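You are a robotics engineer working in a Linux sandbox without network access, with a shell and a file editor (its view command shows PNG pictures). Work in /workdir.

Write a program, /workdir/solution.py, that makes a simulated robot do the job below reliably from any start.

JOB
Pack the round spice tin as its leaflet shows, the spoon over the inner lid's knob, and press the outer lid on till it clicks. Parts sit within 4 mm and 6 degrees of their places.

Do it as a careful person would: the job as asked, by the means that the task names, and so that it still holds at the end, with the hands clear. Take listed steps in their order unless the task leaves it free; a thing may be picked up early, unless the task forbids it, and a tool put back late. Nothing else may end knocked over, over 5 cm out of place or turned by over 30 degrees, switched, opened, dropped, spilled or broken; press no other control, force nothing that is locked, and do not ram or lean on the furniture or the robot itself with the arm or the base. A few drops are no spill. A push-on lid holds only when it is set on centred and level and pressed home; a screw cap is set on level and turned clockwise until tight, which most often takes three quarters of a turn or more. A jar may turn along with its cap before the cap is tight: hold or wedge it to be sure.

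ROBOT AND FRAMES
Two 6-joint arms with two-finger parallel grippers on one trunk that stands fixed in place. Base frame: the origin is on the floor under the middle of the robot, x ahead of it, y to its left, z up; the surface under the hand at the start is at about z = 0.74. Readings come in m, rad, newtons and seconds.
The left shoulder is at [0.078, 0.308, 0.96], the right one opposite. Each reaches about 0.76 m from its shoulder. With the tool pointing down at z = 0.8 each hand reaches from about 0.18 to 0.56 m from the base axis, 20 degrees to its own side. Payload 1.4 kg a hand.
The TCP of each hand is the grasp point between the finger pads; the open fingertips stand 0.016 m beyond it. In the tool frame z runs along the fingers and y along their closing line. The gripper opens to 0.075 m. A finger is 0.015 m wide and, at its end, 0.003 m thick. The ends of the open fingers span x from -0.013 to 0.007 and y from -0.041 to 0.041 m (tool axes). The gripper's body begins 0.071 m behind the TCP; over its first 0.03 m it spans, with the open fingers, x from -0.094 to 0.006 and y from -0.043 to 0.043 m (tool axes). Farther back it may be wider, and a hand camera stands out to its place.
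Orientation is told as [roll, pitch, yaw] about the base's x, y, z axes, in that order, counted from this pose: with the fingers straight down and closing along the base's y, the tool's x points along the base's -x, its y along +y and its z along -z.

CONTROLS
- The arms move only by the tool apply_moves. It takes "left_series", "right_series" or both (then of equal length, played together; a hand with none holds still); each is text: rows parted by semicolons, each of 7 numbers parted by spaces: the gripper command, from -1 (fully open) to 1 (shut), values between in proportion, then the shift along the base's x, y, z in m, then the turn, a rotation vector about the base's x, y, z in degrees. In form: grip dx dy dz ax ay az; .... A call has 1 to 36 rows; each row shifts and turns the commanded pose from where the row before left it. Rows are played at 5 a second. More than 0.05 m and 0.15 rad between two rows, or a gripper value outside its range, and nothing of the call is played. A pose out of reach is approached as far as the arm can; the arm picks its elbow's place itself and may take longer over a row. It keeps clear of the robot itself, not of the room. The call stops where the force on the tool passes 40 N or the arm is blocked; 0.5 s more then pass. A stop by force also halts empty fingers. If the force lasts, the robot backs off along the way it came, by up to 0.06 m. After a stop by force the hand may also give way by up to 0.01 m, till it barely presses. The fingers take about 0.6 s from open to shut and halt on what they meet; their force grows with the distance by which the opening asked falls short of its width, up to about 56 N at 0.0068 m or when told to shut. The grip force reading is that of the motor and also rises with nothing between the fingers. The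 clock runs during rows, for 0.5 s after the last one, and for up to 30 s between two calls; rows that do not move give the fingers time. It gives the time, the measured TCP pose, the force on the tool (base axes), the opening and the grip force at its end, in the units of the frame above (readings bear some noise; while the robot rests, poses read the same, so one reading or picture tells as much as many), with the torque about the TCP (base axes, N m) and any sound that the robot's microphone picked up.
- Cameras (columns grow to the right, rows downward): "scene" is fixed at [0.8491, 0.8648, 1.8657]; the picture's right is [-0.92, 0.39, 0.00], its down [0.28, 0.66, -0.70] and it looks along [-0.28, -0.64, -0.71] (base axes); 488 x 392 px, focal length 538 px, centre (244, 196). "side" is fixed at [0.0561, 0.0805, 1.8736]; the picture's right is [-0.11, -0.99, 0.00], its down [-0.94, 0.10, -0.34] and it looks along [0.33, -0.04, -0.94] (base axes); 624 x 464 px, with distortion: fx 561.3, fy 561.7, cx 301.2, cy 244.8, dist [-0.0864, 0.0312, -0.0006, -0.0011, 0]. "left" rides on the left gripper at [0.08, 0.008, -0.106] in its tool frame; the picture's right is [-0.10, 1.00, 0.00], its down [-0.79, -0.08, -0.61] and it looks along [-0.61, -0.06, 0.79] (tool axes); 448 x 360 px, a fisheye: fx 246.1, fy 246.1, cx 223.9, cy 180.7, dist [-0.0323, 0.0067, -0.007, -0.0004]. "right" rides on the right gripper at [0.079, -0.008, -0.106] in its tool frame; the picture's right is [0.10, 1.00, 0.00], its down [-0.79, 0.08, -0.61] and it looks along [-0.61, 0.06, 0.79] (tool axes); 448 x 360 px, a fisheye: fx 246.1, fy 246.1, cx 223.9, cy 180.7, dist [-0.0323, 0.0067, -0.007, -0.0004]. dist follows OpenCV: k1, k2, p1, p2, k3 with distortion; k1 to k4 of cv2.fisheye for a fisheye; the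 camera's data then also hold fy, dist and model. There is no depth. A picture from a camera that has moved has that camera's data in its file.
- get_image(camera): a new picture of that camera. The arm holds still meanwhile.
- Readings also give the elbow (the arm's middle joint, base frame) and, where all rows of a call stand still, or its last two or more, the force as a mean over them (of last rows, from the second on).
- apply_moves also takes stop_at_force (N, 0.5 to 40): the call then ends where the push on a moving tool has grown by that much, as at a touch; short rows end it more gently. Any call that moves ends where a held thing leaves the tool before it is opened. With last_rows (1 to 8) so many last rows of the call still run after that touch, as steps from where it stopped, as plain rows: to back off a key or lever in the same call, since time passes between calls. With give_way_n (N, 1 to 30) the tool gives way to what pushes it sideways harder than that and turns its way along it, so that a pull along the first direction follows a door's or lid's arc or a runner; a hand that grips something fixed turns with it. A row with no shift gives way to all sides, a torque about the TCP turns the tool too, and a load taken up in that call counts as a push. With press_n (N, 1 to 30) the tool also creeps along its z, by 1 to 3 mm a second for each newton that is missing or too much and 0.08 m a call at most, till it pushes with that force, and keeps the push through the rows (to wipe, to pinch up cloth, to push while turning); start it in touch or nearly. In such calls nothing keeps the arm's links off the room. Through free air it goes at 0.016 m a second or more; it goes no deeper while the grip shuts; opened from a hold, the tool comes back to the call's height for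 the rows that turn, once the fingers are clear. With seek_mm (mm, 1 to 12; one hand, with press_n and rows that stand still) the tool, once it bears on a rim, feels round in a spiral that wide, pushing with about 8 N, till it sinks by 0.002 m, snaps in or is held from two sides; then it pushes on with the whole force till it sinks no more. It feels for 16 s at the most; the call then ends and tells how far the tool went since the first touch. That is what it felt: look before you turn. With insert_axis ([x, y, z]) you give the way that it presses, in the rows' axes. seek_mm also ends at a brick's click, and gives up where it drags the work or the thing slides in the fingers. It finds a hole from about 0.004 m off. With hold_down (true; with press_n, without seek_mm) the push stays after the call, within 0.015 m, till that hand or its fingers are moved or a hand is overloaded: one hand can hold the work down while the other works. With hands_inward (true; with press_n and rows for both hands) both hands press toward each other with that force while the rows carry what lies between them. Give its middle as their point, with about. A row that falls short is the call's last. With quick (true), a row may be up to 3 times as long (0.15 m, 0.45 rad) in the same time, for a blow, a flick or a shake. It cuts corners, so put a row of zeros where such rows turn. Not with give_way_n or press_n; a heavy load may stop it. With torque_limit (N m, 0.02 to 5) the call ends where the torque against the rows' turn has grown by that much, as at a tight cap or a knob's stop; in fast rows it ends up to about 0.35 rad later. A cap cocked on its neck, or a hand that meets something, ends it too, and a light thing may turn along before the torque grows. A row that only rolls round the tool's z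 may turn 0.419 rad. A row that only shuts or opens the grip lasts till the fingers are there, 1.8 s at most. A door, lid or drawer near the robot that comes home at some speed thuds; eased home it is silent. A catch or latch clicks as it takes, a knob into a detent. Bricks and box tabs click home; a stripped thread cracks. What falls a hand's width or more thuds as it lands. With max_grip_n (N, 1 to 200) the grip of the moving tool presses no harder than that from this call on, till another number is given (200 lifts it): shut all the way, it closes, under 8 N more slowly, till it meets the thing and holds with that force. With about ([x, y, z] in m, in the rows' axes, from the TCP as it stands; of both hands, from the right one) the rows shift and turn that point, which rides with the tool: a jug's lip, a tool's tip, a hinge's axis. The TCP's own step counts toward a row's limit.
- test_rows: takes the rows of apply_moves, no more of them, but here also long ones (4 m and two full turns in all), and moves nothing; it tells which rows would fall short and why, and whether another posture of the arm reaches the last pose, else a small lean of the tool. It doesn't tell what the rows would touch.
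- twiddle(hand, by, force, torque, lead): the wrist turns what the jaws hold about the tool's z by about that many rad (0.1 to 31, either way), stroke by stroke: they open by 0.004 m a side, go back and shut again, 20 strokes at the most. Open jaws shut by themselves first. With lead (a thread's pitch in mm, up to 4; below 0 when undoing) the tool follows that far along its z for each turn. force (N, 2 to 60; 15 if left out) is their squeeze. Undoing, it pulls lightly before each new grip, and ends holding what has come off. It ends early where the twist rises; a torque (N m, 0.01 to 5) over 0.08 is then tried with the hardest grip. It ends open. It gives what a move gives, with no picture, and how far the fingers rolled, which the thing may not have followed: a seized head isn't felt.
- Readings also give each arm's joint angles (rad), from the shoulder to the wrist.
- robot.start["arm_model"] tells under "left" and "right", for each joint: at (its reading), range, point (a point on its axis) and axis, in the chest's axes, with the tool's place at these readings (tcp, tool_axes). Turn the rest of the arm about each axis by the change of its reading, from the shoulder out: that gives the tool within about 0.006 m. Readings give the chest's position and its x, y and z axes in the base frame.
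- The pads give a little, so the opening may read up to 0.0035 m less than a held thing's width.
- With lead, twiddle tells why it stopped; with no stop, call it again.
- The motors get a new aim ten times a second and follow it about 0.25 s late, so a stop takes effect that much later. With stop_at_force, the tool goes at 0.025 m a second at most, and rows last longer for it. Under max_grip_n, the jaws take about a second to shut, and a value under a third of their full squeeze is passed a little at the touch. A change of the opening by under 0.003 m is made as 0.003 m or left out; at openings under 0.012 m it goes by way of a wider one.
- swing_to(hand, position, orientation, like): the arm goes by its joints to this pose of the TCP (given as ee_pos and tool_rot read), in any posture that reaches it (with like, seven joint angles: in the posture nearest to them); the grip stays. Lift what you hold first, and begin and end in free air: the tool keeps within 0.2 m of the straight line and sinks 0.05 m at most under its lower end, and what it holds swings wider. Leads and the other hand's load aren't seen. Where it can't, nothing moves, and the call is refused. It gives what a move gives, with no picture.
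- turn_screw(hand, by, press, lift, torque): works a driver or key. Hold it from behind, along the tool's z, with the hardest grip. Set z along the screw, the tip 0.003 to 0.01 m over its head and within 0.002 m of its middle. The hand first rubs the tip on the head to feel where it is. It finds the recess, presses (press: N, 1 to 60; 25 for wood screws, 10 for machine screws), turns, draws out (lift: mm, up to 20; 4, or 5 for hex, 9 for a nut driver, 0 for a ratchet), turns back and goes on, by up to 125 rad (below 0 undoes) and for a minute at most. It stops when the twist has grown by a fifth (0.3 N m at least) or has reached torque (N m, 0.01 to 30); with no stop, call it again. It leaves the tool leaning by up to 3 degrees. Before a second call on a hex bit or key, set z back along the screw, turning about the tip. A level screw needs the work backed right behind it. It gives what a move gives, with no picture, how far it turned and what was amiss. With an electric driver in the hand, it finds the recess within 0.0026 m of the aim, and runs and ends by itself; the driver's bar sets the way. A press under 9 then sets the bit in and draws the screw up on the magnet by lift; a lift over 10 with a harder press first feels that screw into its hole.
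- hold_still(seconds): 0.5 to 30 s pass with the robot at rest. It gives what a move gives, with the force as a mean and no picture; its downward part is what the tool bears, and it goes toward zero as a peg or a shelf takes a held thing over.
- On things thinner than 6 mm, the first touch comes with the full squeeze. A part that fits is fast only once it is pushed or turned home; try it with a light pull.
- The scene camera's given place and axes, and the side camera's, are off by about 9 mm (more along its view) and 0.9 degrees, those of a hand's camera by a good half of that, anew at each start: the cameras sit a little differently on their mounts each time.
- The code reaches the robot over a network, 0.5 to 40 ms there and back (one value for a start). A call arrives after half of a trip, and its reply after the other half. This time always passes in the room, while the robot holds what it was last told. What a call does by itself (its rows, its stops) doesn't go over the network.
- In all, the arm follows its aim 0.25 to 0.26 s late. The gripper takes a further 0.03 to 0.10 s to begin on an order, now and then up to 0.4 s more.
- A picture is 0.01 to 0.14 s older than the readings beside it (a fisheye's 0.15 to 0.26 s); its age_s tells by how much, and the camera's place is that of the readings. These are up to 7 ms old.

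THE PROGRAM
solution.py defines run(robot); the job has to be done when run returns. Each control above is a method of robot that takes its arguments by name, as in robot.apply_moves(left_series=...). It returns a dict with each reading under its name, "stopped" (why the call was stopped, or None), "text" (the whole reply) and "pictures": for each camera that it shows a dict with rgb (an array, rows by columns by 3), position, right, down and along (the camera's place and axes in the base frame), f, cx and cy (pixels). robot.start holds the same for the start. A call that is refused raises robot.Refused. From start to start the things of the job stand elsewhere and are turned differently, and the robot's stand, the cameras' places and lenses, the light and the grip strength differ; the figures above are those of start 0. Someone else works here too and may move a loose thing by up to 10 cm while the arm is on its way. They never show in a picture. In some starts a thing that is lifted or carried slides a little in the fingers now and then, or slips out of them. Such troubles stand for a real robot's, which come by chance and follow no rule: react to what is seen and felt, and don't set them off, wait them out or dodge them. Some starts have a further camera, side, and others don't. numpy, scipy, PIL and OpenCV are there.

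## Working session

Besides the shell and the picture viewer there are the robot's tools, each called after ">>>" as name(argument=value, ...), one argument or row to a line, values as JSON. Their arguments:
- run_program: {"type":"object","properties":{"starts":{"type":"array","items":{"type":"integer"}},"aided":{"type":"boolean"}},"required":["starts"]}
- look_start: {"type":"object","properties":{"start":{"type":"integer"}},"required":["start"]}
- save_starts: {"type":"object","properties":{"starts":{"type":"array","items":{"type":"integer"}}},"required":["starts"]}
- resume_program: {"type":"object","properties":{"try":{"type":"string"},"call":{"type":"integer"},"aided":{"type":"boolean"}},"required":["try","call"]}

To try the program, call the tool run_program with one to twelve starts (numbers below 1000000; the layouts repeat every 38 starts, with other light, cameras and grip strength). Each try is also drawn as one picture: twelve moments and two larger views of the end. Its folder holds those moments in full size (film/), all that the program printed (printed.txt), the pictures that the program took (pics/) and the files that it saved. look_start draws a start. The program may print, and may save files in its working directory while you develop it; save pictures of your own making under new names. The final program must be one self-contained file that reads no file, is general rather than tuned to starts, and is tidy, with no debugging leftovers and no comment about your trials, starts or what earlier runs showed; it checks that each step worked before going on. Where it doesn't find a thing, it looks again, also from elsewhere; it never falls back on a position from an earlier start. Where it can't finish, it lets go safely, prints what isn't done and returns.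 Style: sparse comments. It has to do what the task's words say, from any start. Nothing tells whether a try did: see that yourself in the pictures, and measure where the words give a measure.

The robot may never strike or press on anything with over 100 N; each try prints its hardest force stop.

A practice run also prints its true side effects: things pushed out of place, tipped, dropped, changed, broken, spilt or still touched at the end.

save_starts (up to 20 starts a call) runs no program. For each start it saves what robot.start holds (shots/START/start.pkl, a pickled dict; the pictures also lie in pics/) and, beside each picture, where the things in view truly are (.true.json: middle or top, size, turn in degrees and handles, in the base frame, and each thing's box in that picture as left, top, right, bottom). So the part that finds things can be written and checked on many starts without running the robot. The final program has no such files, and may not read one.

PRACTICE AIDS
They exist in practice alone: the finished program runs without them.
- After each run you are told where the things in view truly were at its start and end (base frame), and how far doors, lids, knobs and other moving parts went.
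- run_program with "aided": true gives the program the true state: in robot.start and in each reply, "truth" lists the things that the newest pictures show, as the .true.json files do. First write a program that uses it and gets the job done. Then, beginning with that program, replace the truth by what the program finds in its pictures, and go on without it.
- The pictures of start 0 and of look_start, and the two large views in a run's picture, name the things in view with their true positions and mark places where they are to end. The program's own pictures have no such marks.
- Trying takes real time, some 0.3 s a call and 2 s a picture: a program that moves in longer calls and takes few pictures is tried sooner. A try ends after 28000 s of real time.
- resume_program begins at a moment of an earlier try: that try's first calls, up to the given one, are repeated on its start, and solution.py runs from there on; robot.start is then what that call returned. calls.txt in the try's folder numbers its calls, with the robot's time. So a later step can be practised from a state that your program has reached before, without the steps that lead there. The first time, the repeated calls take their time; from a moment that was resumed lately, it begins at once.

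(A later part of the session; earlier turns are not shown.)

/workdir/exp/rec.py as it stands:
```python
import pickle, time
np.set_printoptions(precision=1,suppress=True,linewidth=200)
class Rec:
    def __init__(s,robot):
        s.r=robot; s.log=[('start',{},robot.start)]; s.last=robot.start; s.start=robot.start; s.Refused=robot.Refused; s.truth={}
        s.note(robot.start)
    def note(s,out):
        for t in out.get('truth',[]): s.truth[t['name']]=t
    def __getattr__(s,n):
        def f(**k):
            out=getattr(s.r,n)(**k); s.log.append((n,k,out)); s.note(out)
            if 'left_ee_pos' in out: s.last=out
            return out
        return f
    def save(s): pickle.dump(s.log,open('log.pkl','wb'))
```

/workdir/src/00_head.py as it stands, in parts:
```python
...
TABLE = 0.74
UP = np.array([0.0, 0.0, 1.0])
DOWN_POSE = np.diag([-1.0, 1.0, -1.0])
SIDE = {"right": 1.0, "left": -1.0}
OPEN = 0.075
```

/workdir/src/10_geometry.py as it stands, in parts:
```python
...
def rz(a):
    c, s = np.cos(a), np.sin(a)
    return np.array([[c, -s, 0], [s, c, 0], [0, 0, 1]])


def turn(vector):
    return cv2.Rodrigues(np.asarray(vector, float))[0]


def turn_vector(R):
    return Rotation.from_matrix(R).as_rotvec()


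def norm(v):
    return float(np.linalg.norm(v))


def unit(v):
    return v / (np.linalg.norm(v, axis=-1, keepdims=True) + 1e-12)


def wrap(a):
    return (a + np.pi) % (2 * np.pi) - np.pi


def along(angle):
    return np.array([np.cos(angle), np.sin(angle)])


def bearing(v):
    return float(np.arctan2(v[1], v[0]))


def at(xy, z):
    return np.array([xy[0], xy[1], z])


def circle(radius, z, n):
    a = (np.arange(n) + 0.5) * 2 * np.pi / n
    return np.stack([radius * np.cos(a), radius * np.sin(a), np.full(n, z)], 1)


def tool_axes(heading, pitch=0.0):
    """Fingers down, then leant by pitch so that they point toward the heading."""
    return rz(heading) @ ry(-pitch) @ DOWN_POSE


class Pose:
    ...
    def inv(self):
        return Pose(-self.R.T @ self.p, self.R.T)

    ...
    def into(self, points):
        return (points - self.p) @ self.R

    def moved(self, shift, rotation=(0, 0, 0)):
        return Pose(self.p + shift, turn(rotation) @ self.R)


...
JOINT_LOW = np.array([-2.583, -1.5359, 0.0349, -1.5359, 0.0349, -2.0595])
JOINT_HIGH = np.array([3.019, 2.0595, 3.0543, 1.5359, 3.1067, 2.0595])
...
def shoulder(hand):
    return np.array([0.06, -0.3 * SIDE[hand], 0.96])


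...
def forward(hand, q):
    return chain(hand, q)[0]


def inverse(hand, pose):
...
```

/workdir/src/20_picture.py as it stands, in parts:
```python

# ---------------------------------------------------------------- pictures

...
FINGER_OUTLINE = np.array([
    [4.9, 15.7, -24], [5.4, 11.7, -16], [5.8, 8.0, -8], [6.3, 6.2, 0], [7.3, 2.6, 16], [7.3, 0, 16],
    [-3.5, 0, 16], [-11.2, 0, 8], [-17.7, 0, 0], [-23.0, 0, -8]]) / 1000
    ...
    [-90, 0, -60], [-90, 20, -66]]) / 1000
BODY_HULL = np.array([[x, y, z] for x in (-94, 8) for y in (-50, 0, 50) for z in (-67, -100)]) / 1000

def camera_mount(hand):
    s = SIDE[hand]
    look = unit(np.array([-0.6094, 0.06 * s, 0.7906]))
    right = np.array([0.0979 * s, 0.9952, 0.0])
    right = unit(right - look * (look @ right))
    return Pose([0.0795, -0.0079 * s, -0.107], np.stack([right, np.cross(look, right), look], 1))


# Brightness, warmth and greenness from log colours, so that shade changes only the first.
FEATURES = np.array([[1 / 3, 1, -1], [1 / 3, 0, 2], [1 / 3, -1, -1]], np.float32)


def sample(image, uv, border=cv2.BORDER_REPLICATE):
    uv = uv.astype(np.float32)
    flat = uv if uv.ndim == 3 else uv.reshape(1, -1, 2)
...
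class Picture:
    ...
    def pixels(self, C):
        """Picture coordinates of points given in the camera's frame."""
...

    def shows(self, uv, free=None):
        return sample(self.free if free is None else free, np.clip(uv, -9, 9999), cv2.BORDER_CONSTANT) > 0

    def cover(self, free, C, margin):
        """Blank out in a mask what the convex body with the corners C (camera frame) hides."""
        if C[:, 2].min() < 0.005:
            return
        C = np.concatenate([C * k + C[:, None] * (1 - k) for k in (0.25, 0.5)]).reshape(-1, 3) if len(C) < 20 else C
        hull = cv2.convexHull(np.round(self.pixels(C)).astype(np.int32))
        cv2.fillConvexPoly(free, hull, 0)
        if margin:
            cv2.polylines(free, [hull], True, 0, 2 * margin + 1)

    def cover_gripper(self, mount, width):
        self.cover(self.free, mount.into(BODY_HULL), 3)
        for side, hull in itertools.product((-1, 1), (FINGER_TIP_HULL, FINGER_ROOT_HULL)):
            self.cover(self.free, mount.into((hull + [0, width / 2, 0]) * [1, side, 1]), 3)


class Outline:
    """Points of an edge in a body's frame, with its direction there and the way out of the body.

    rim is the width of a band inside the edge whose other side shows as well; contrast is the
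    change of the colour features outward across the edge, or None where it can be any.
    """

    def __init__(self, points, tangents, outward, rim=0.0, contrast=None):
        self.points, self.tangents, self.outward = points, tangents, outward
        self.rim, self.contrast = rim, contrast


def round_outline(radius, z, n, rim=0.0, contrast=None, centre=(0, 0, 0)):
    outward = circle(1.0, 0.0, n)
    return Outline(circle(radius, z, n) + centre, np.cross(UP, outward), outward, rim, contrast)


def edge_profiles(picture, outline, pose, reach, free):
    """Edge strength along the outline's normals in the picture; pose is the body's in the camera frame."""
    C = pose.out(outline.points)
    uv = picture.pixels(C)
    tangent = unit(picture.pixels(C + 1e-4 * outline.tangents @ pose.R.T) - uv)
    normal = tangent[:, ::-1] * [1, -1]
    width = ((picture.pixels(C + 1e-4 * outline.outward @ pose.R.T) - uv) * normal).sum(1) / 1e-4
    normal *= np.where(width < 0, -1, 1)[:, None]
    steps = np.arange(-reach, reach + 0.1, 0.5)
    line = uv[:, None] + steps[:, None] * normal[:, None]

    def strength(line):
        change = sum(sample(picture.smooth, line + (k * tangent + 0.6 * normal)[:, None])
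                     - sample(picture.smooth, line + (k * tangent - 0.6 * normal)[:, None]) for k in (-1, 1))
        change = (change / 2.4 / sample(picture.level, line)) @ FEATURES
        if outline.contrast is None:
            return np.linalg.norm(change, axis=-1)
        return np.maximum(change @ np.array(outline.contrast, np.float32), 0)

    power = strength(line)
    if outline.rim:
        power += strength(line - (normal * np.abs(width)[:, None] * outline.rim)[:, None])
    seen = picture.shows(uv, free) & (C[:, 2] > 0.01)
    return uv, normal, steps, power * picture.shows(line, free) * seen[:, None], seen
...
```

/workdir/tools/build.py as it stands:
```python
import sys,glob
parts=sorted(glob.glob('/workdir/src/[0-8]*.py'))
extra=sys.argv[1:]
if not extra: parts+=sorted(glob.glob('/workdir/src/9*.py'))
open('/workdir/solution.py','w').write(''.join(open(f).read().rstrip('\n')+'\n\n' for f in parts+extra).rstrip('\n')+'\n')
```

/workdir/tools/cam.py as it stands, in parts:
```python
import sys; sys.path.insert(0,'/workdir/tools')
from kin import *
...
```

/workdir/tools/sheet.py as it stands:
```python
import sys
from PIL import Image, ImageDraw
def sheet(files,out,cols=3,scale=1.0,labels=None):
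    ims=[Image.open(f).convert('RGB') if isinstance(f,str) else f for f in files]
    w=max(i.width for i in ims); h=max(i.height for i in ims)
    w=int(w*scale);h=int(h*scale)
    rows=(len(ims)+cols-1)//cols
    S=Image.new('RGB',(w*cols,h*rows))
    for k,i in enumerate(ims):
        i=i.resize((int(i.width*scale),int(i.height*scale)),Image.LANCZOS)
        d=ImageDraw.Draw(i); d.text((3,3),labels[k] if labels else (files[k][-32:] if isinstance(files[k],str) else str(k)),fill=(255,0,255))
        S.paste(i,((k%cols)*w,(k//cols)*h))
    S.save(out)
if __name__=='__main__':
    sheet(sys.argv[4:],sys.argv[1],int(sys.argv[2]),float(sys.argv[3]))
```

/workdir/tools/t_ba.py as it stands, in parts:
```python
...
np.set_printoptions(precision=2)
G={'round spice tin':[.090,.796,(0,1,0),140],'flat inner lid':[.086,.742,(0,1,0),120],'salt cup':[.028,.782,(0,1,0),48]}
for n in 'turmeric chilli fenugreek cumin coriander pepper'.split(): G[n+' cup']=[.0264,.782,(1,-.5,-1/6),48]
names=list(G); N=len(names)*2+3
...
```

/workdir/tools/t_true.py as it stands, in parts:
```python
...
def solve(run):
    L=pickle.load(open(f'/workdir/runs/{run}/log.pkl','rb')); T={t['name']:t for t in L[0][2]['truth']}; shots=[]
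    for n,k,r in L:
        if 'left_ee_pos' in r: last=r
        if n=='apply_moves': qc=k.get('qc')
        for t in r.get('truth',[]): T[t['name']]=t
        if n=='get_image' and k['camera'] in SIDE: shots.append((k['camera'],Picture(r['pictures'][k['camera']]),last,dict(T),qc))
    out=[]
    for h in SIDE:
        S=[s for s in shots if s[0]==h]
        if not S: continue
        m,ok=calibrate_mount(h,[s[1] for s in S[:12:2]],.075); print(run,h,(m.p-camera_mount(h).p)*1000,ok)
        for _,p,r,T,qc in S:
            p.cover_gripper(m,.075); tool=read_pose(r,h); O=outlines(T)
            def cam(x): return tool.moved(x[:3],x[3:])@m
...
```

```bash
cd /workdir && cp -r src /tmp/src_v0 && python3 - <<'E'
s=open('src/20_picture.py').read()
a=s.index('class Outline:')
head=s[:a]
new='''class Outline:
    """Points of an edge in a body's frame, with its direction there and the way out of the body.

    contrast weighs the change of the colour features outward across the edge; None takes any change.
    """

    def __init__(self, points, tangents, outward, contrast=None):
        self.points, self.tangents, self.outward, self.contrast = points, tangents, outward, contrast

    def only(self, keep):
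        return Outline(self.points[keep], self.tangents[keep], self.outward[keep], self.contrast)


def round_outline(radius, z, n, contrast=None, x=0.0):
    outward = circle(1.0, 0.0, n)
    return Outline(circle(radius, z, n) + [x, 0, 0], np.cross(UP, outward), outward, contrast)


def edge_profiles(picture, outline, pose, reach):
    """Edge strength along the outline's normals in the picture; pose is the body's in the camera frame."""
    C = pose.out(outline.points)
    uv = picture.pixels(C)
    tangent = unit(picture.pixels(C + 1e-4 * outline.tangents @ pose.R.T) - uv)
    normal = tangent[:, ::-1] * [1, -1]
    normal *= np.sign(((picture.pixels(C + 1e-4 * outline.outward @ pose.R.T) - uv) * normal).sum(1))[:, None]
    steps = np.arange(-reach, reach + 0.1, 0.5)
    line = uv[:, None] + steps[:, None] * normal[:, None]
    change = sum(sample(picture.smooth, line + (k * tangent + 0.6 * normal)[:, None])
                 - sample(picture.smooth, line + (k * tangent - 0.6 * normal)[:, None]) for k in (-1, 1))
    change = (change / 2.4 / sample(picture.level, line)) @ FEATURES
    if outline.contrast is None:
        power = np.linalg.norm(change, axis=-1)
    else:
        power = np.maximum(change @ np.array(outline.contrast, np.float32), 0)
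    seen = picture.shows(uv) & (C[:, 2] > 0.01)
    return uv, normal, steps, power * picture.shows(line) * seen[:, None], seen


def twist_between(a, b):
    return np.r_[b.p - a.p, cv2.Rodrigues(b.R @ a.R.T)[0][:, 0]]


class Fit:
    """Fit of outlines to the edges in one picture, under a Gaussian prior of the unknowns x.

    poses(x) gives the pose in the camera's frame for each outline. Each outline may also be
    off by a fraction of a pixel as a whole, in size and place.
    """

    def __init__(self, picture, outlines, poses, mean, covariance, reaches, start=None):
        n, root = len(mean), np.linalg.cholesky(covariance)
        z = np.zeros(n + 3 * len(outlines))
        if start is not None:
            z[:n] = np.linalg.solve(root, start - mean)
        x = mean + root @ z[:n]
        here = poses(x)
        slopes = np.array([[twist_between(a, b) for a, b in zip(here, poses(x + step))] for step in root.T * 0.1]) * 10
        for reach in reaches:
            rows = []
            for i, (outline, pose) in enumerate(zip(outlines, poses(mean + root @ z[:n]))):
                J, normal, offset, weight, seen = self.measure(picture, outline, pose, reach)
                own = np.zeros((len(J), len(z) - n))
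                own[:, 3 * i:3 * i + 3] = np.c_[np.full(len(J), 0.25), 0.15 * normal]
                rows.append((np.c_[J @ slopes[:, i].T, own], offset - own @ z[n:], weight, seen))
            J, offset, weight = (np.concatenate([row[k] for row in rows]) for k in range(3))
            step = np.zeros(len(z))
            for scale in (reach, reach / 2, reach / 4, reach / 4):
                w = weight / (1 + ((offset - J @ step) / scale) ** 2) ** 2
                H = J.T @ (w[:, None] * J) + np.eye(len(z))
                step = np.linalg.solve(H, J.T @ (w * offset) - z)
            z += step
        self.x, self.strain = mean + root @ z[:n], float(z @ z)
        self.covariance = root @ np.linalg.inv(H)[:n, :n] @ root.T
        self.seen = np.array([row[3].sum() for row in rows])
        self.found = np.array([((np.abs(o - j @ step) < 0.9) & (w > 0.25 * EDGE_WEIGHT)).sum() for j, o, w, _ in rows])
        self.match = self.found / np.maximum(self.seen, 1)

    @staticmethod
    def measure(picture, outline, pose, reach):
        uv, normal, steps, power, seen = edge_profiles(picture, outline, pose, reach + 1)
        peak = np.zeros_like(power)
        peak[:, 1:-1] = power[:, 1:-1] * (power[:, 1:-1] > power[:, :-2]) * (power[:, 1:-1] >= power[:, 2:])
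        k = np.clip((np.sqrt(peak) * np.exp(-(steps / reach) ** 2)).argmax(1), 1, len(steps) - 2)
        i = np.arange(len(k))
        before, top, after = power[i, k - 1], power[i, k], power[i, k + 1]
        offset = steps[k] + 0.25 * np.clip((after - before) / (2 * top - before - after + 1e-9), -1, 1)
        weight = peak[i, k] ** 2 / (peak[i, k] ** 2 + 0.05 ** 2) * (before * after > 0) * EDGE_WEIGHT
        C = pose.out(outline.points)
        slope = np.stack([((picture.pixels(C + step) - uv) * normal).sum(1) for step in np.eye(3) * 1e-5], 1) * 1e5
        return np.c_[slope, np.cross(C - pose.p, slope)], normal, offset, weight, seen


def finger_outline(side, width):
    pieces = []
    for a, b in zip(FINGER_OUTLINE[:-1], FINGER_OUTLINE[1:]):
        out = [0, 0, 1] if a[2] == b[2] else [0, 1, 0] if b[2] > a[2] else [0, -1, 0]
        if a[2] != b[2] or a[1] != b[1]:
            n = max(2, int(norm(b - a) / 0.002))
            pieces += [(a + (b - a) * (k + 0.5) / n + [0, width / 2, 0], unit(b - a), out) for k in range(n)]
    return Outline(*(np.array(pieces) * [1, side, 1]).transpose(1, 0, 2), contrast=(1, 0, 0))


def calibrate_mount(hand, picture, width):
    """The camera's true pose in the tool frame, from the outline of the open fingers."""
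    nominal = camera_mount(hand)
    fingers = [finger_outline(side, width) for side in (-1, 1)]

    def poses(x):
        return [nominal.moved(x[:3], x[3:]).inv()] * 2

    def votes(shift):
        pose = nominal.moved(shift).inv()
        return sum(np.minimum(edge_profiles(picture, f, pose, 2)[3].max(1), 0.2).sum() for f in fingers)

    grid = np.arange(-0.014, 0.0141, 0.002)
    shifts = [nominal.R @ [u, v, w] for u in grid for v in grid for w in (-0.007, 0, 0.007)]
    fit = Fit(picture, fingers, poses, np.zeros(6), np.diag([0.005] * 3 + [0.003] * 3) ** 2, (5, 4, 3, 2, 2, 2),
              np.r_[max(shifts, key=votes), 0, 0, 0])
    return nominal.moved(fit.x[:3], fit.x[3:]), float(fit.match.mean())
'''
head=head.replace('''np.float32)


def sample''','''np.float32)
EDGE_WEIGHT = 1.0


def sample''')
head=head.replace('''    def shows(self, uv, free=None):
        return sample(self.free if free is None else free, np.clip(uv, -9, 9999), cv2.BORDER_CONSTANT) > 0

    def cover(self, free, C, margin):
        """Blank out in a mask what the convex body with the corners C (camera frame) hides."""''','''    def shows(self, uv):
        return sample(self.free, np.clip(uv, -9, 9999), cv2.BORDER_CONSTANT) > 0

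    def cover(self, C):
        """Blank out what the convex body with the corners C (camera frame) hides."""''')
head=head.replace('''        cv2.fillConvexPoly(free, hull, 0)
        if margin:
            cv2.polylines(free, [hull], True, 0, 2 * margin + 1)''','''        cv2.fillConvexPoly(self.free, hull, 0)
        cv2.polylines(self.free, [hull], True, 0, 5)''')
head=head.replace("self.cover(self.free, mount.into(BODY_HULL), 3)","self.cover(mount.into(BODY_HULL))").replace("self.cover(self.free, mount.into((hull + [0, width / 2, 0]) * [1, side, 1]), 3)","self.cover(mount.into((hull + [0, width / 2, 0]) * [1, side, 1]))")
open('src/20_picture.py','w').write(head+new)
E
cat > src/30_belief.py <<'E'

# ---------------------------------------------------------------- what is known

class Belief:
    """One Gaussian over the arms' errors and the things' places, in named slots."""

    def __init__(self):
        self.mean, self.covariance, self.slots = np.zeros(0), np.zeros((0, 0)), {}

    def __getitem__(self, key):
        return self.mean[self.slots[key]]

    def spread(self, key):
        return np.sqrt(np.diag(self.covariance)[self.slots[key]])

    def reset(self, key, spread):
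        if key not in self.slots:
            more = len(spread)
            self.slots[key] = len(self.mean) + np.arange(more)
            self.mean, self.covariance = np.pad(self.mean, (0, more)), np.pad(self.covariance, (0, more))
        self.fade(key, spread, 0.0)

    def fade(self, key, spread, keep=1.0):
        i = self.slots[key]
        keep = np.broadcast_to(keep, i.shape)
        self.mean[i] *= keep
        self.covariance[i] *= keep[:, None]
        self.covariance[:, i] *= keep
        self.covariance[i, i] += np.square(spread)

    def index(self, keys):
        return np.concatenate([self.slots[key] for key in keys])

    def values(self, i, x):
        mean = self.mean.copy()
        mean[i] = x
        return {key: mean[slot] for key, slot in self.slots.items()}

    def condition(self, i, mean, covariance):
        before = self.covariance[np.ix_(i, i)]
        gain = np.linalg.solve(before, self.covariance[i]).T
        self.mean += gain @ (mean - self.mean[i])
        self.covariance += gain @ (covariance - before) @ gain.T
        self.covariance = (self.covariance + self.covariance.T) / 2


def slack(across=0.0, height=0.0, tilt=0.0, yaw=0.0):
    return np.maximum([across, across, height, tilt, tilt, yaw], 1e-5)


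class Shape:
    """outlines: edges to fit; solids: upright cylinders (x, radius, bottom, top) that fill it."""

    def __init__(self, outlines, solids):
        self.outlines, self.solids = outlines, solids
        self.radius = max(abs(x) + radius for x, radius, _, _ in solids)
        self.height = max(top for _, _, _, top in solids)


class Thing:
    """A part: it stands on the table, or rides on its carrier (the tin or a hand)."""

    def __init__(self, belief, name, shape):
        self.belief, self.name, self.shape = belief, name, shape
        self.carrier = self.rest = None
        self.packed = False

    @property
    def known(self):
        return self.rest is not None

    @property
    def keys(self):
        return [self.name] + (self.carrier.keys if self.carrier else [])

    def pose_at(self, values):
        v = values[self.name]
        pose = self.rest @ Pose(v[:3], turn(v[3:]))
        return self.carrier.pose_at(values) @ pose if self.carrier else pose

    @property
    def pose(self):
        return self.pose_at(self.belief)

    @property
    def xy(self):
        return self.pose.p[:2]

    def put(self, pose, spread, carrier=None):
        self.carrier, self.rest = carrier, carrier.pose.inv() @ pose if carrier else pose
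        self.belief.reset(self.name, spread)

    def loosen(self, spread):
        self.belief.fade(self.name, spread)

    def hides(self, points, eye):
        """Which of the points (base frame) this thing hides from the eye."""
        pose = self.pose
        P, E = pose.into(points), pose.into(eye)
        ray, hidden = E - P, np.zeros(len(P), bool)
        rise = np.maximum(ray[:, 2], 1e-6)
        for x, radius, bottom, top in self.shape.solids:
            start = P[:, :2] - [x, 0]
            first, last = np.clip((bottom - P[:, 2]) / rise, 0, 1), np.clip((top - P[:, 2]) / rise, 0, 1)
            nearest = np.clip(-(start * ray[:, :2]).sum(1) / ((ray[:, :2] ** 2).sum(1) + 1e-12), first, last)
            through = np.linalg.norm(start + nearest[:, None] * ray[:, :2], axis=1) < radius + 0.0015
            if self.shape is TIN:
                leaves = np.linalg.norm(start + last[:, None] * ray[:, :2], axis=1) > radius - 0.003
                through = np.where(np.linalg.norm(start, axis=1) < radius, leaves, through)
            hidden |= through & (P[:, 2] < top - 0.003)
        return hidden


WARMER, BLUER = (0, 1, 0), (1, -0.5, -1 / 6)
TIN = Shape([round_outline(0.0902, 0.056, 140, WARMER)], [(0, 0.090, 0, 0.056)])
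CUP = Shape([round_outline(0.0260, 0.042, 48, BLUER)], [(0, 0.028, 0, 0.042)])
SALT_CUP = Shape([round_outline(0.0278, 0.042, 48, WARMER)], CUP.solids)
INNER_LID = Shape([round_outline(0.0858, 0.003, 120, WARMER)], [(0, 0.086, 0, 0.003), (0, 0.0065, 0, 0.022)])
OUTER_LID = Shape([round_outline(0.090, 0.034, 120, WARMER)], [(0, 0.094, 0, 0.034), (0, 0.014, 0.034, 0.050)])
SPOON = Shape([], [(0, 0.013, 0, 0.014), (0.027, 0.014, 0, 0.014), (0.055, 0.015, 0, 0.014)])
E
cat > src/40_arm.py <<'E'

# ---------------------------------------------------------------- arms

class Trouble(Exception):
    """A step did not work; the text says which."""


MID_POSTURE = np.array([0.4, 0.6, 1.3, 1.0, 1.57, 0.0])
PLAY = np.array([4.0, 1.5, 1.5, 1.5, 3.0, 3.0]) / 1000
DRIFT = np.array([2.0, 2.0, 2.0, 3.0, 3.0, 3.0]) / 1000
# Joint offsets, their change with posture, gear play, passing drift, then the flange's and the stand's errors.
ARM_SPREAD = np.concatenate([[0.012, 0.02, 0.025, 0.04, 0.04, 0.04], [0.01] * 6, [0.002] * 6, DRIFT,
                             [0.002] * 3 + [0.008] * 3, [0.002, 0.002, 0.003, 0.005, 0.005, 0.001]])


def heading_of(hand, pose):
    """The tool's heading, within half a turn of the way from the shoulder to it."""
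    outward = bearing(pose.p - shoulder(hand))
    return outward + wrap(bearing(pose.R[:, 1]) - np.pi / 2 - outward)


def line(hand, a, b, step):
    """Poses from a to b that turn about the vertical, so that a load stays upright."""
    first, last = heading_of(hand, a), heading_of(hand, b)
    lean = rz(-first) @ a.R
    change = turn_vector(rz(-last) @ b.R @ lean.T)
    n = int(max(norm(b.p - a.p) / step, np.hypot(last - first, norm(change)) / 0.13)) + 1
    return [Pose(a.p + (b.p - a.p) * k, rz(first + (last - first) * k) @ turn(change * k) @ lean)
            for k in np.arange(1, n + 1) / n]


class Arm:
    """Moves one hand in the true frame, through the estimate of how it differs from its readings."""

    def __init__(self, robot, belief, hand):
        self.robot, self.belief, self.hand, self.keys = robot, belief, hand, [hand]
        belief.reset(hand, ARM_SPREAD)
        self.q, self.lag, self.grip, self.load = None, np.zeros(6), -1.0, None
        self.read(robot.start)
        self.mount = camera_mount(hand)
        self.aim, self.target, self.trim = self.reading, self.pose, np.zeros(3)

    def read(self, reply):
        rotation = Rotation.from_euler("xyz", reply[self.hand + "_tool_rot"]).as_matrix()
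        self.reading = Pose(reply[self.hand + "_ee_pos"], rotation @ DOWN_POSE)
        self.width, self.force = reply[self.hand + "_grip_width"], np.array(reply[self.hand + "_wrist_force"])
        q = inverse(self.hand, self.reading)
        if q is None or q[2] < 0.5:
            q = np.delete(reply[self.hand + "_joint angles"], 2)
        if self.q is not None:
            self.lag = np.clip(self.lag - (q - self.q) / PLAY, -1, 1)
            keep, spread = np.ones(36), np.zeros(36)
            keep[18:24] = np.exp(-np.abs(q - self.q) / 0.08 - 0.05)
            spread[18:24] = DRIFT * np.sqrt(1 - keep[18:24] ** 2)
            self.belief.fade(self.hand, spread, keep)
        self.q = q

    def true_pose(self, q, lag, errors):
        offset, gain, play, drift, flange, stand = errors.reshape(6, 6)
        pose = forward(self.hand, q + offset + gain * (q - MID_POSTURE) + lag * (PLAY + play) + drift)
        pose, pivot = pose @ Pose(flange[:3], turn(flange[3:])), shoulder(self.hand)
        return Pose(pivot + stand[:3], turn(stand[3:])) @ pose.moved(-pivot)

    def pose_at(self, values):
        return self.true_pose(self.q, self.lag, values[self.hand])

    @property
    def pose(self):
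        return self.pose_at(self.belief)

    def motor_pose(self, pose):
        """What the readings say when the tool truly is at this pose."""
        goal = Pose(pose.p - self.pose.p + self.reading.p, pose.R)
        for _ in range(4):
            q = inverse(self.hand, goal)
            if q is None:
                q = inverse(self.hand, goal.moved(0.03 * unit(shoulder(self.hand) - goal.p)))
            if q is None:
                raise Trouble(f"the {self.hand} hand cannot reach that far")
            miss = twist_between(self.true_pose(q, 0.0, self.belief[self.hand]), pose)
            goal = forward(self.hand, q).moved(miss[:3], miss[3:])
        return goal

    def reaches(self, pose, margin=0.06):
        q = inverse(self.hand, pose)
        if q is None:
            return False
        q = q - self.belief[self.hand][:6]
        return q[2] > 0.45 + 2 * margin and (q > JOINT_LOW + margin).all() and (q < JOINT_HIGH - margin).all()

    def play(self, aims, rest=2, **options):
        """Send motor poses as rows; returns the last reply. It ends early where a call is cut short."""
        rows = []
        for aim in list(aims) + [None] * rest:
            step = np.zeros(6) if aim is None else twist_between(self.aim, aim)
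            n = int(max(norm(step[:3]) / 0.048, norm(step[3:]) / 0.145)) + 1
            rows += ["%.4f %.6f %.6f %.6f %.4f %.4f %.4f" % (self.grip, *step[:3] / n, *np.degrees(step[3:]) / n)] * n
            self.aim = aim or self.aim
        for i in range(0, len(rows), 36):
            reply = self.robot.apply_moves(**{self.hand + "_series": "; ".join(rows[i:i + 36])}, **options)
            self.read(reply)
            self.cut_short = bool(reply["stopped"]) or "out of reach" in reply["text"]
            if self.cut_short:
                self.aim, self.target, self.trim = self.reading, self.pose, np.zeros(3)
                break
        return reply

    def move(self, *poses, step=0.04, rest=2, **options):
        path = []
        for pose in poses:
            path += line(self.hand, self.target, pose, step)
            self.target = pose
        return self.play([self.motor_pose(pose).moved(self.trim) for pose in path], rest, **options)

    def travel(self, *poses, step=0.04):
        self.trim = np.zeros(3)
        reply = self.move(*poses, step=step)
        if self.cut_short and norm(self.pose.p - poses[-1].p) > 0.02:
            raise Trouble(f"the {self.hand} arm was stopped on its way ({reply['stopped'] or 'out of reach'})")

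    def settle(self, pose, across=0.001, height=0.003, tries=6):
        """Shift the aim against the joints' friction till the tool rests at the pose."""
        for attempt in range(tries + 1):
            miss = pose.p - self.pose.p
            off = np.array([norm(miss[:2]) > across] * 2 + [abs(miss[2]) > height])
            if not off.any() or attempt == tries:
                return not off.any()
            self.trim = np.clip(self.trim + (self.target.p - self.pose.p) * np.where(off, 0.9, 0.3), -0.015, 0.015)
            self.move(pose, step=0.01)

    def open(self, width=OPEN):
        self.grip = float(np.clip(1 - 2 * width / OPEN, -1, 1))
        self.play([], rest=3)

    def shut(self, force):
        self.grip = 1.0
        self.play([], rest=7, max_grip_n=force)
E
cat > src/50_scene.py <<'E'

# ---------------------------------------------------------------- looking

SPICES = ["salt", "fenugreek", "chilli", "turmeric", "pepper", "coriander", "cumin"]
BEAM_FRONT, BEAM_BOTTOM, BEAM_TOP = 0.17, 0.80, 0.862


class View:
    """One picture of a hand's camera, and the fit of the things' outlines to it."""

    def __init__(self, arm, picture, things):
        self.arm, self.picture, self.things, self.belief = arm, picture, things, arm.belief
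        picture.cover_gripper(arm.mount, arm.width)
        self.match = {}

    @property
    def camera(self):
        return self.arm.pose @ self.arm.mount

    def clear(self, points, besides=None):
        """Which points (base frame) the picture can show."""
        camera = self.camera
        C = camera.into(points)
        clear = self.picture.shows(self.picture.pixels(C)) & (C[:, 2] > 0.01)
        share = (BEAM_TOP - points[:, 2]) / np.maximum(camera.p[2] - points[:, 2], 1e-3)
        clear &= points[:, 0] + np.clip(share, 0, 1) * (camera.p[0] - points[:, 0]) > BEAM_FRONT
        for thing in self.things:
            if thing.known and thing is not besides:
                clear &= ~thing.hides(points, camera.p)
        return clear

    def parts(self, things):
        """The pieces of the things' outlines that are in sight."""
        parts = []
        for thing in things:
            for outline in thing.shape.outlines if thing.known else []:
                clear = self.clear(thing.pose.out(outline.points), thing)
                if clear.sum() >= 10:
                    parts.append((thing, outline.only(clear)))
        return parts

    def fit(self, parts, reaches=(6, 4, 3, 2, 2), start=None):
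        i = self.belief.index(dict.fromkeys(self.arm.keys + [key for thing, _ in parts for key in thing.keys]))

        def poses(x):
            values = self.belief.values(i, x)
            camera = (self.arm.pose_at(values) @ self.arm.mount).inv()
            return [camera @ thing.pose_at(values) for thing, _ in parts]

        fit = Fit(self.picture, [outline for _, outline in parts], poses, self.belief.mean[i],
                  self.belief.covariance[np.ix_(i, i)], reaches, None if start is None else start[i])
        fit.index, fit.state = i, self.belief.mean.copy()
        fit.state[i] = fit.x
        return fit

    def learn(self, reaches=(6, 4, 3, 2, 2), start=None):
        """Fit everything in sight, and take over what the outlines that match tell."""
        parts = self.parts(self.things)
        if not parts:
            return
        fit = self.fit(parts, reaches, start)
        for thing in {thing for thing, _ in parts}:
            own = [t is thing for t, _ in parts]
            self.match[thing] = fit.found[own].sum() / max(fit.seen[own].sum(), 10)
        good = [part for part, match in zip(parts, fit.match) if match > 0.45]
        if good:
            fit = self.fit(good, (2, 2), fit.state)
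            self.belief.condition(fit.index, fit.x, fit.covariance)
E
cat > tools/lib.py <<'E'
import glob,pickle,json,sys,time,os
for _f in sorted(glob.glob('/workdir/src/[0-8]*.py')): exec(compile(open(_f).read(),_f,'exec'))
np.set_printoptions(precision=2,suppress=True,linewidth=200)
sys.path.insert(0,'/workdir/tools')
from sheet import sheet
from PIL import Image
def read_pose(r,h): return Pose(r[h+'_ee_pos'],Rotation.from_euler('xyz',r[h+'_tool_rot']).as_matrix()@DOWN_POSE)
def start(s): return pickle.load(open(f'/workdir/shots/{s}/start.pkl','rb'))
def truth(s):
    T={}
    for f in glob.glob(f'/workdir/shots/{s}/pics/*.true.json'):
        for t in json.load(open(f))['things']: T[t['name']]=t
    return T
TRUE_NAME={'tin':'round spice tin','inner lid':'flat inner lid','outer lid':'deep outer lid','spoon':'brass spice spoon',**{n:n+' cup' for n in SPICES}}
def canvas(pic,k=2,mask=False):
    im=pic.rgb.copy()
    if mask: im[pic.free==0]=im[pic.free==0]*.6+[0,0,90]
    return cv2.resize(im.astype(np.uint8),None,fx=k,fy=k,interpolation=cv2.INTER_CUBIC)
def dots(im,uv,k=2,col=(255,0,255)):
    for u,v in (uv+.5)*k-.5:
        if 0<=u<im.shape[1]-1 and 0<=v<im.shape[0]-1: im[int(v):int(v)+2,int(u):int(u)+2]=col
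def overlay(view,k=2):
    im=canvas(view.picture,k); cam=view.camera
    for t,o in view.parts(view.things): dots(im,view.picture.pixels(cam.into(t.pose.out(o.points))),k,(255,0,255) if view.match.get(t,0)>.45 else (0,255,255))
    return Image.fromarray(im)
class Dummy:
    def __init__(s,st): s.start=st
E
cat > /tmp/f.py <<'E'
import sys; sys.path.insert(0,'/workdir/tools')
from lib import *
np.set_printoptions(precision=1)
for run in sys.argv[1:]:
    L=pickle.load(open(f'runs/{run}/log.pkl','rb')); T={t['name']:t for t in L[0][2]['truth']}; B=Belief(); A={h:Arm(Dummy(L[0][2]),B,h) for h in SIDE}
    for h in SIDE: A[h].mount,ok=calibrate_mount(h,Picture(L[0][2]['pictures'][h]),A[h].width); print(h,(A[h].mount.p-camera_mount(h).p)*1000,ok)
    things=[Thing(B,n,s) for n,s in [('tin',TIN),('inner lid',INNER_LID),('salt',SALT_CUP)]+[(n,CUP) for n in SPICES[1:]]]
    for t in things:
        if TRUE_NAME[t.name] in T: t.put(Pose(at(T[TRUE_NAME[t.name]]['centre'],TABLE)),slack(.004,.0002,.001))
    first={h:True for h in SIDE}; E=[]; t0=time.time()
    for n,k,r in L:
        if 'left_ee_pos' in r:
            h='left' if 'left_series' in k else 'right'; A[h].read(r)
        if n=='get_image' and k['camera'] in SIDE:
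            h=k['camera']; v=View(A[h],Picture(r['pictures'][h]),things); before=A[h].pose
            if first[h]:
                parts=v.parts(things); best=None
                for a in np.arange(-.09,.091,.03):
                  for b in np.arange(-.09,.091,.03):
                    st=B.mean.copy(); st[B.slots[h][3]]=a; st[B.slots[h][4]]=b; f=v.fit(parts,(12,8,5,3,2),st)
                    if best is None or f.found.sum()>best.found.sum(): best=f
                v.learn(start=best.state); first[h]=False
            else: v.learn((10,6,4,3,2,2))
            E.append((h,twist_between(before,A[h].pose)*1000,np.mean(list(v.match.values()) or [0])))
    for h in SIDE:
        e=np.array([x[1] for x in E if x[0]==h]); print(h,'first',e[:4,:3].ravel(),'\n rms later',np.sqrt((e[6:]**2).mean(0)),'match %.2f'%np.mean([x[2] for x in E if x[0]==h])); print(B[h].reshape(6,6)[[0,1,2,4,5]].ravel()*1000)
    print(np.array([(t.xy-T[TRUE_NAME[t.name]]['centre'][:2])*1000 for t in things if t.known]).T,time.time()-t0)
E
python3 /tmp/f.py 006_start0 006_start7 006_start21
```

```text
right [ 1.1 -0.4 12.1] 0.9583333333333333
left [ 2.3 -3.1 -2.6] 1.0
right first [-1.9 -5.9  3.4  2.3  0.1 -0.6 -2.7  1.8 -0.1 -2.5  0.5 -0.9] 
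 rms later [0.9 0.6 0.5 2.5 2.8 2.7] match 0.88
[-2.5 -1.8 -4.6 30.1  5.  65.6  3.1  3.5 -2.9 -9.9 -6.4 -2.4  0.6  0.5  0.3  0.6 -0.8 -0.4 -0.5  0.1 -1.6 -0.4  2.   2.3  2.  -2.7 -3.5  5.  -4.2 -0. ]
left first [-2.9 -1.   2.9 -0.4  1.  -0.1  1.4 -1.6  2.2 -0.3 -0.2  0.4] 
 rms later [0.7 0.8 0.6 2.3 2.4 3.7] match 0.89
[ 11.6   9.5 -15.    7.2  21.4  41.6  -1.3   2.3   0.6  -8.6  -4.8  -1.2   0.6  -0.   -0.6  -0.2  -0.8   0.5  -0.3  -0.4  -2.2  -1.4  -3.5  -1.   -1.6   2.2   0.5   5.1  -7.5  -0.1]
[[-1.6 -3.   0.2  0.8  2.6 -1.4 -0.2  1.6 -0.7]
 [-1.7 -0.   1.7 -1.1 -0.1  0.4  3.9 -0.7 -0.6]] 9.194901466369629
right [ 1.2 -5.3  2.5] 0.9583333333333333
left [-0.3 -4.5  3.6] 0.9722222222222222
right first [ 2.3 -4.6  3.9 -1.6  4.9 -3.5 -1.6  2.8 -4.7 -0.4 -2.9 -3.3] 
 rms later [1.9 1.3 0.9 3.2 5.2 6.9] match 0.83
[  2.5  -2.1   5.1 -13.6  23.8 -42.8  -2.5   0.9  -6.6 -13.1  -6.4  -3.3   2.9   2.4   1.9   1.8   1.2   6.2  -1.1   0.4  -2.4  -1.3 -11.5  -1.6  -0.5   1.8  -1.3   2.2  -5.8   0. ]
left first [-4.2 -7.1  8.2 -3.   8.4  4.   0.7 -1.4 -0.9 -1.1  2.3 -5. ] 
 rms later [1.2 1.8 0.9 4.2 4.1 2.8] match 0.86
[  5.8 -14.1   5.5 -46.7   5.1  55.    9.3  17.5   4.9  -6.8  -4.8   2.   -0.1  -1.1   1.4  -0.7  -0.1   1.   -0.9   0.   -2.6   1.9  -6.3  -2.2  -8.3   0.7  -1.3  10.4  -8.5  -0. ]
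[[ 2.9  1.4  5.5  4.4  5.4  2.8  3.2  5.3  4.4]
 [-2.5 -1.6  0.4 -2.  -0.2 -1.3 -0.2 -1.7 -1.1]] 8.162718296051025
right [ 0.5  7.6 -6.1] 0.9722222222222222
left [ 3.3 -0.7 -4. ] 0.9861111111111112
right first [-2.   0.3  6.4  2.   0.5  0.2  0.3  1.9 -0.2 -1.8 -0.6 -4.9] 
 rms later [0.7 1.3 0.9 2.4 3.2 4.9] match 0.91
[  0.9  -4.5   1.5 -21.4 -24.2 -22.2  -1.    1.3  -2.  -12.2 -14.9  -3.1   1.9   0.4   2.1   0.7   0.1   1.3  -0.9  -0.3  -2.5  -3.4  -4.4  -0.3  -3.7  -3.2  -2.    4.1  -4.5   0. ]
left first [-1.8  5.4  3.9  2.7 -2.5 -3.5  0.8  0.4  0.5 -0.4  0.1 -0.3] 
 rms later [0.9 0.8 0.9 2.5 3.2 3.4] match 0.92
[-12.6  15.3  -6.7  26.5 -21.3   3.7   0.4  13.5   8.1  -4.1  -3.8  -3.1  -0.5   1.1   0.9  -0.2  -0.1  -0.8  -0.5   0.2  -2.7  -1.4  -3.6  -0.3   2.8   0.3   0.1   6.5 -14.8   0.1]
[[ 1.3  1.7  0.8  0.7 -0.9  0.1 -0.  -1.1  1.4]
 [ 0.9  0.2  2.4  2.3  2.3 -0.5  1.9  0.9  1.3]] 10.636598825454712
```

```bash
cd /workdir && sed -i 's|    return nominal.moved(fit.x\[:3\], fit.x\[3:\]), float(fit.match.mean())|    return nominal.moved(fit.x[:3] + FINGER_BLUR, fit.x[3:]), float(fit.match.mean())|; s|^BODY_HULL = |FINGER_BLUR = np.array([-0.0005, 0.0, -0.002])\nBODY_HULL = |' src/20_picture.py && cat > exp/aid.py <<'E'
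TRUE_NAME={'tin':'round spice tin','inner lid':'flat inner lid','outer lid':'deep outer lid','spoon':'brass spice spoon',**{n:n+' cup' for n in SPICES}}
TIP=np.array([.002,0,.016])
class Lab:
    def __init__(s,robot):
        s.rb=rb=Rec(robot); s.B=B=Belief(); s.A={h:Arm(rb,B,h) for h in SIDE}; s.snaps=[]
        for h in SIDE: s.A[h].mount,ok=calibrate_mount(h,Picture(robot.start['pictures'][h]),s.A[h].width)
        s.T={n:Thing(B,n,sh) for n,sh in [('tin',TIN),('inner lid',INNER_LID),('outer lid',OUTER_LID),('spoon',SPOON),('salt',SALT_CUP)]+[(n,CUP) for n in SPICES[1:]]}
        for n,t in s.T.items():
            if TRUE_NAME[n] in rb.truth and n!='spoon': t.put(Pose(at(rb.truth[TRUE_NAME[n]]['centre'],TABLE)),slack(.002,.0002,.001))
        s.first={h:True for h in SIDE}
    def look(s,arm,tag=''):
        import copy
        h=arm.hand; data=s.rb.get_image(camera=h)['pictures'][h]; B=s.B
        s.snaps.append(dict(tag=tag,h=h,data=data,call=len(s.rb.log)-1,truth=copy.deepcopy(s.rb.truth),mean=B.mean.copy(),cov=B.covariance.copy(),slots=dict(B.slots),q=arm.q,lag=arm.lag,width=arm.width,mount=(arm.mount.p,arm.mount.R),
            things={n:(t.rest.p,t.rest.R,getattr(t.carrier,'name',None) or getattr(t.carrier,'hand',None)) for n,t in s.T.items() if t.known}))
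        v=View(arm,Picture(data),list(s.T.values()))
        if s.first[h]:
            parts=v.parts(v.things); best=None
            for a in np.arange(-.09,.091,.03):
              for b in np.arange(-.09,.091,.03):
                st=B.mean.copy(); st[B.slots[h][3]]=a; st[B.slots[h][4]]=b; f=v.fit(parts,(12,8,5,3,2),st)
                if best is None or f.found.sum()>best.found.sum(): best=f
            v.learn(start=best.state); s.first[h]=False
        else: v.learn((10,6,4,3,2,2))
        return v
    def true(s,t): 
        r=s.rb.truth[TRUE_NAME[t.name]]; return np.array([*r['centre'][:2],r['foot_top_z'][0]]),r['tilt']
    def report(s,tag,t,v=None):
        p,tilt=s.true(t); p0,_=s.true(s.T['tin']); q=t.pose; q0=s.T['tin'].pose
        print('%-12s %-9s true-tin'%(tag,t.name),(p-p0)*1000,'tilt',tilt,'est err',((q.p-q0.p)-(p-p0))*1000,'est tilt %.1f'%np.degrees(np.arccos(q.R[2,2])),'m %.2f %.2f'%(v.match.get(t,-1),v.match.get(s.T['tin'],-1)) if v else '',s.A['right'].force,'w%.1f'%(s.A['right'].width*1000),'#%d'%(len(s.rb.log)-1))
    def survey(s):
        R,L=s.A['right'],s.A['left']
        L.travel(Pose([.25,.48,.97],tool_axes(.7)))
        for p,hd,pt in (([.36,-.2,.95],10,0),([.36,-.05,.93],50,10),([.42,-.25,.92],-40,10),([.33,-.12,.90],0,25),([.42,-.02,.92],100,0)):
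            R.travel(Pose(p,tool_axes(np.radians(hd),np.radians(pt)))); s.look(R,'survey')
    def pick(s,arm,t,heading,pitch,height,force=20,width=OPEN,x=0.):
        def grasp(dz):
            R=tool_axes(heading,pitch); return Pose(t.pose.out(np.array([x,0,height+dz]))-R@TIP,R)
        if abs(arm.width-width)>.003: arm.open(width)
        up=Pose(at(arm.target.p,max(arm.target.p[2],.87)),arm.target.R)
        arm.travel(up,Pose(at(grasp(0).p,.87),grasp(0).R),grasp(.04)); s.look(arm,'above')
        arm.settle(grasp(.025),.0015,.005,2); v=s.look(arm,'above2')
        arm.move(grasp(0),step=.01); arm.settle(grasp(0),.0015,.0015); v=s.look(arm,'at'); print(' miss',(arm.pose.p-grasp(0).p)*1000,end=' ')
        arm.shut(force); print('width',arm.width,s.rb.last[arm.hand+'_gripper_force'],s.rb.last['stopped'])
        pose=Pose(t.pose.p,rz(heading) if t.shape is not SPOON else t.pose.R); local=arm.pose.inv()@pose; local.p[1]=0
        t.put(arm.pose@local,[.0015,.0005,.0015,.02,.03,.01],arm); arm.load=t; arm.held_width=arm.width
        arm.trim=np.zeros(3); arm.move(Pose(at(arm.target.p,.875),arm.target.R),step=.015); v=s.look(arm,'lifted'); s.report('lifted',t,v)
    def holding(s,arm,p,heading):
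        return Pose(p,rz(heading))@(arm.pose.inv()@arm.load.pose).inv()
    def release(s,arm,carrier,extra=.005):
        t=arm.load; p=t.pose.p; arm.open(arm.width+extra); arm.load=None; return t,p
    def save(s): s.rb.save(); pickle.dump(s.snaps,open('snaps.pkl','wb'))
E
cat > exp/e2.py <<'E'
def run(robot):
    lab=Lab(robot); R=lab.A['right']; T=lab.T; tin=T['tin']
    try:
        lab.survey(); out=bearing(tin.pose.p-shoulder('right'))
        cups=sorted([T[n] for n in SPICES if T[n].known and T[n].xy[0]>.25],key=lambda t:norm(t.xy-shoulder('right')[:2]))
        cups=[c for c in cups if norm(c.xy-shoulder('right')[:2])<.575][:5]
        for k,(c,slot,depth) in enumerate(zip(cups,(None,60,0,-60,180),(.010,.016,.010,.007,.010))):
            pitch=np.radians(25)
            lab.pick(R,c,bearing(c.pose.p-shoulder('right')),pitch,.042-depth)
            off=np.zeros(2) if slot is None else .058*along(out+np.radians(slot)); hd=out+(0 if slot in(None,180) else np.radians(slot))
            goal=lambda z: lab.holding(R,at(tin.xy+off,TABLE+z),hd)
            R.travel(goal(.08),goal(.064))
            for z in (.064,.064,.048,.048,.03,.015,.004):
                R.move(goal(z),step=.008); R.settle(goal(z),.0008,.003,4); c.loosen(slack(.0003,.0003,.003)); v=lab.look(R,'place %g'%z); lab.report('z=%g'%z,c,v)
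            t,p=lab.release(R,tin); c.put(Pose(at(p,TABLE+.002)),slack(.002,.001,.002),tin)
            R.trim=np.zeros(3); R.move(Pose(at(R.target.p,.86),R.target.R),step=.01); v=lab.look(R,'placed'); lab.report('placed',c,v); print('  wanted',off*1000)
    finally: lab.save()
E
python3 tools/build.py exp/rec.py exp/aid.py exp/e2.py
```

```text
(no output)
```

>>> run_program(
  starts=[2],
  aided=true,
)

```text
start 2: the program ran to its end; ended at 169 s after 141 calls; force stops 0; side effects: none; picture: runs/008_start2/film.png
truly, at the start (base frame, m): round spice tin middle [0.449, -0.074, 0.768], turned -63.0 degrees; salt cup middle [0.272, 0.272, 0.761], turned -86.0 degrees; turmeric cup middle [0.253, 0.048, 0.761], turned -178.0 degrees; chilli cup middle [0.431, 0.188, 0.761], turned -123.0 degrees; fenugreek cup middle [0.265, -0.042, 0.761], turned 130.0 degrees; cumin cup middle [0.457, 0.29, 0.761], turned -13.0 degrees; coriander cup middle [0.525, 0.145, 0.761], turned -30.0 degrees; pepper cup middle [0.261, 0.146, 0.761], turned 145.0 degrees; flat inner lid middle [0.281, -0.323, 0.751], turned -86.0 degrees; brass spice spoon middle [0.221, -0.158, 0.747], turned -17.0 degrees; deep outer lid middle [0.496, -0.339, 0.765], turned 97.0 degrees; upright skewer middle [0.525, 0.565, 0.82], turned -90.0 degrees; three-armed handle middle [0.587, 0.44, 0.756], turned -90.0 degrees; upright skewer middle [0.595, 0.565, 0.82], turned -90.0 degrees; skewer peg board middle [0.595, 0.565, 0.751], turned -90.0 degrees
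truly, at the end (base frame, m): round spice tin middle [0.449, -0.074, 0.768], turned -63.0 degrees; salt cup middle [0.272, 0.272, 0.761], turned -86.0 degrees; turmeric cup middle [0.441, -0.017, 0.765], turned -149.0 degrees; chilli cup middle [0.431, 0.188, 0.761], turned -123.0 degrees; fenugreek cup middle [0.45, -0.073, 0.765], turned 110.0 degrees; cumin cup middle [0.457, 0.29, 0.761], turned -13.0 degrees; coriander cup middle [0.525, 0.145, 0.761], turned -30.0 degrees; pepper cup middle [0.499, -0.046, 0.765], turned 110.0 degrees; flat inner lid middle [0.281, -0.323, 0.751], turned -86.0 degrees; brass spice spoon middle [0.221, -0.158, 0.747], turned -17.0 degrees; deep outer lid middle [0.496, -0.339, 0.765], turned 97.0 degrees; spice tin leaflet middle [0.698, -0.006, 0.873], turned -90.0 degrees; upright skewer middle [0.525, 0.565, 0.82], turned -90.0 degrees; three-armed handle middle [0.587, 0.44, 0.756], turned -90.0 degrees; upright skewer middle [0.595, 0.565, 0.82], turned -90.0 degrees; skewer peg board middle [0.595, 0.565, 0.751], turned -90.0 degrees
.7] w59.2 #47
  wanted [0. 0.]
 miss [-0.7 -0.3  0.6] width 0.0552 16.1 None
lifted       turmeric  true-tin [-197.  118.   79.] tilt 2 est err [-3.  -3.4  2.7] est tilt 1.9 m 0.71 0.70 [-0.1  0.6 -1.2] w55.2 #58
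z=0.064      turmeric  true-tin [ 0. 55. 61.] tilt 2 est err [ 1.2 -1.1  2.1] est tilt 2.2 m 0.89 0.80 [0.4 0.2 0.1] w55.2 #63
z=0.064      turmeric  true-tin [ 0. 58. 62.] tilt 1 est err [ 0.7 -0.5  0.9] est tilt 1.5 m 0.80 0.80 [-1.3 -1.1 -0.8] w55.2 #67
z=0.048      turmeric  true-tin [ 0. 59. 47.] tilt 1 est err [ 0.2 -0.2  0.5] est tilt 1.3 m 0.89 0.86 [ 0.1 -0.7 -0.6] w55.2 #73
z=0.048      turmeric  true-tin [-4. 56. 43.] tilt 1 est err [ 0.3 -0.3  1. ] est tilt 1.8 m 0.89 0.91 [-2.8 -2.3 -1.7] w55.2 #79
z=0.03       turmeric  true-tin [-1. 59. 31.] tilt 1 est err [ 0.7 -0.5  0.4] est tilt 0.9 m 0.80 0.87 [ 0.9 -0.6  0.3] w55.2 #82
z=0.015      turmeric  true-tin [-2. 58. 16.] tilt 1 est err [ 0.8 -0.2  0.1] est tilt 0.9 m 0.94 0.55 [-1.7 -0.1 -0.5] w55.2 #84
z=0.004      turmeric  true-tin [-1. 57.  4.] tilt 1 est err [ 0.3  0.6 -0.2] est tilt 0.9 m 0.94 0.41 [-2.5 -0.4  1.3] w55.2 #89
placed       turmeric  true-tin [-4. 57.  4.] tilt 0 est err [-0.3  1.5 -1.7] est tilt 0.0 m 0.98 0.54 [-0.3 -0.2 -0.9] w60.0 #92
  wanted [-0.1 58. ]
 miss [-0.9 -2.6 -3.1] width 0.0544 16.2 None
lifted       pepper    true-tin [-188.  218.   70.] tilt 1 est err [-3.7 -1.7  3.1] est tilt 0.3 m 0.77 -1.00 [ 0.7  1.8 -0.3] w54.4 #108
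z=0.064      pepper    true-tin [49. 25. 62.] tilt 2 est err [2.8 1.4 1.7] est tilt 1.0 m 0.77 0.61 [-2.9 -0.7 -1.4] w54.4 #113
z=0.064      pepper    true-tin [47. 29. 61.] tilt 2 est err [1.3 1.1 1.8] est tilt 1.1 m 0.79 0.59 [ 1.  -0.2 -0.4] w54.4 #117
z=0.048      pepper    true-tin [47. 30. 44.] tilt 2 est err [1.8 0.2 1.6] est tilt 1.3 m 0.85 0.50 [ 0.1  0.5 -0.5] w54.4 #123
z=0.048      pepper    true-tin [48. 28. 46.] tilt 3 est err [1.6 0.2 2.8] est tilt 1.5 m 0.88 0.55 [ 2.3  1.1 -0.9] w54.4 #127
z=0.03       pepper    true-tin [49. 28. 29.] tilt 2 est err [1.3 0.4 1.7] est tilt 0.7 m 0.85 0.31 [-2.1 -1.2 -0.2] w54.4 #130
z=0.015      pepper    true-tin [49. 27. 12.] tilt 2 est err [0.8 1.1 1.2] est tilt 1.0 m 0.41 0.32 [ 0.1  0.1 -0.6] w54.4 #134
z=0.004      pepper    true-tin [50. 28.  4.] tilt 0 est err [1.2 1.  0.1] est tilt 0.5 m 0.97 0.29 [0.2 0.5 1.8] w54.4 #138
placed       pepper    true-tin [50. 28.  4.] tilt 0 est err [ 2.3  1.8 -1.4] est tilt 0.0 m 1.00 0.31 [ 1.2  0.8 -1. ] w59.2 #141
  wanted [50.2 29.1]
```

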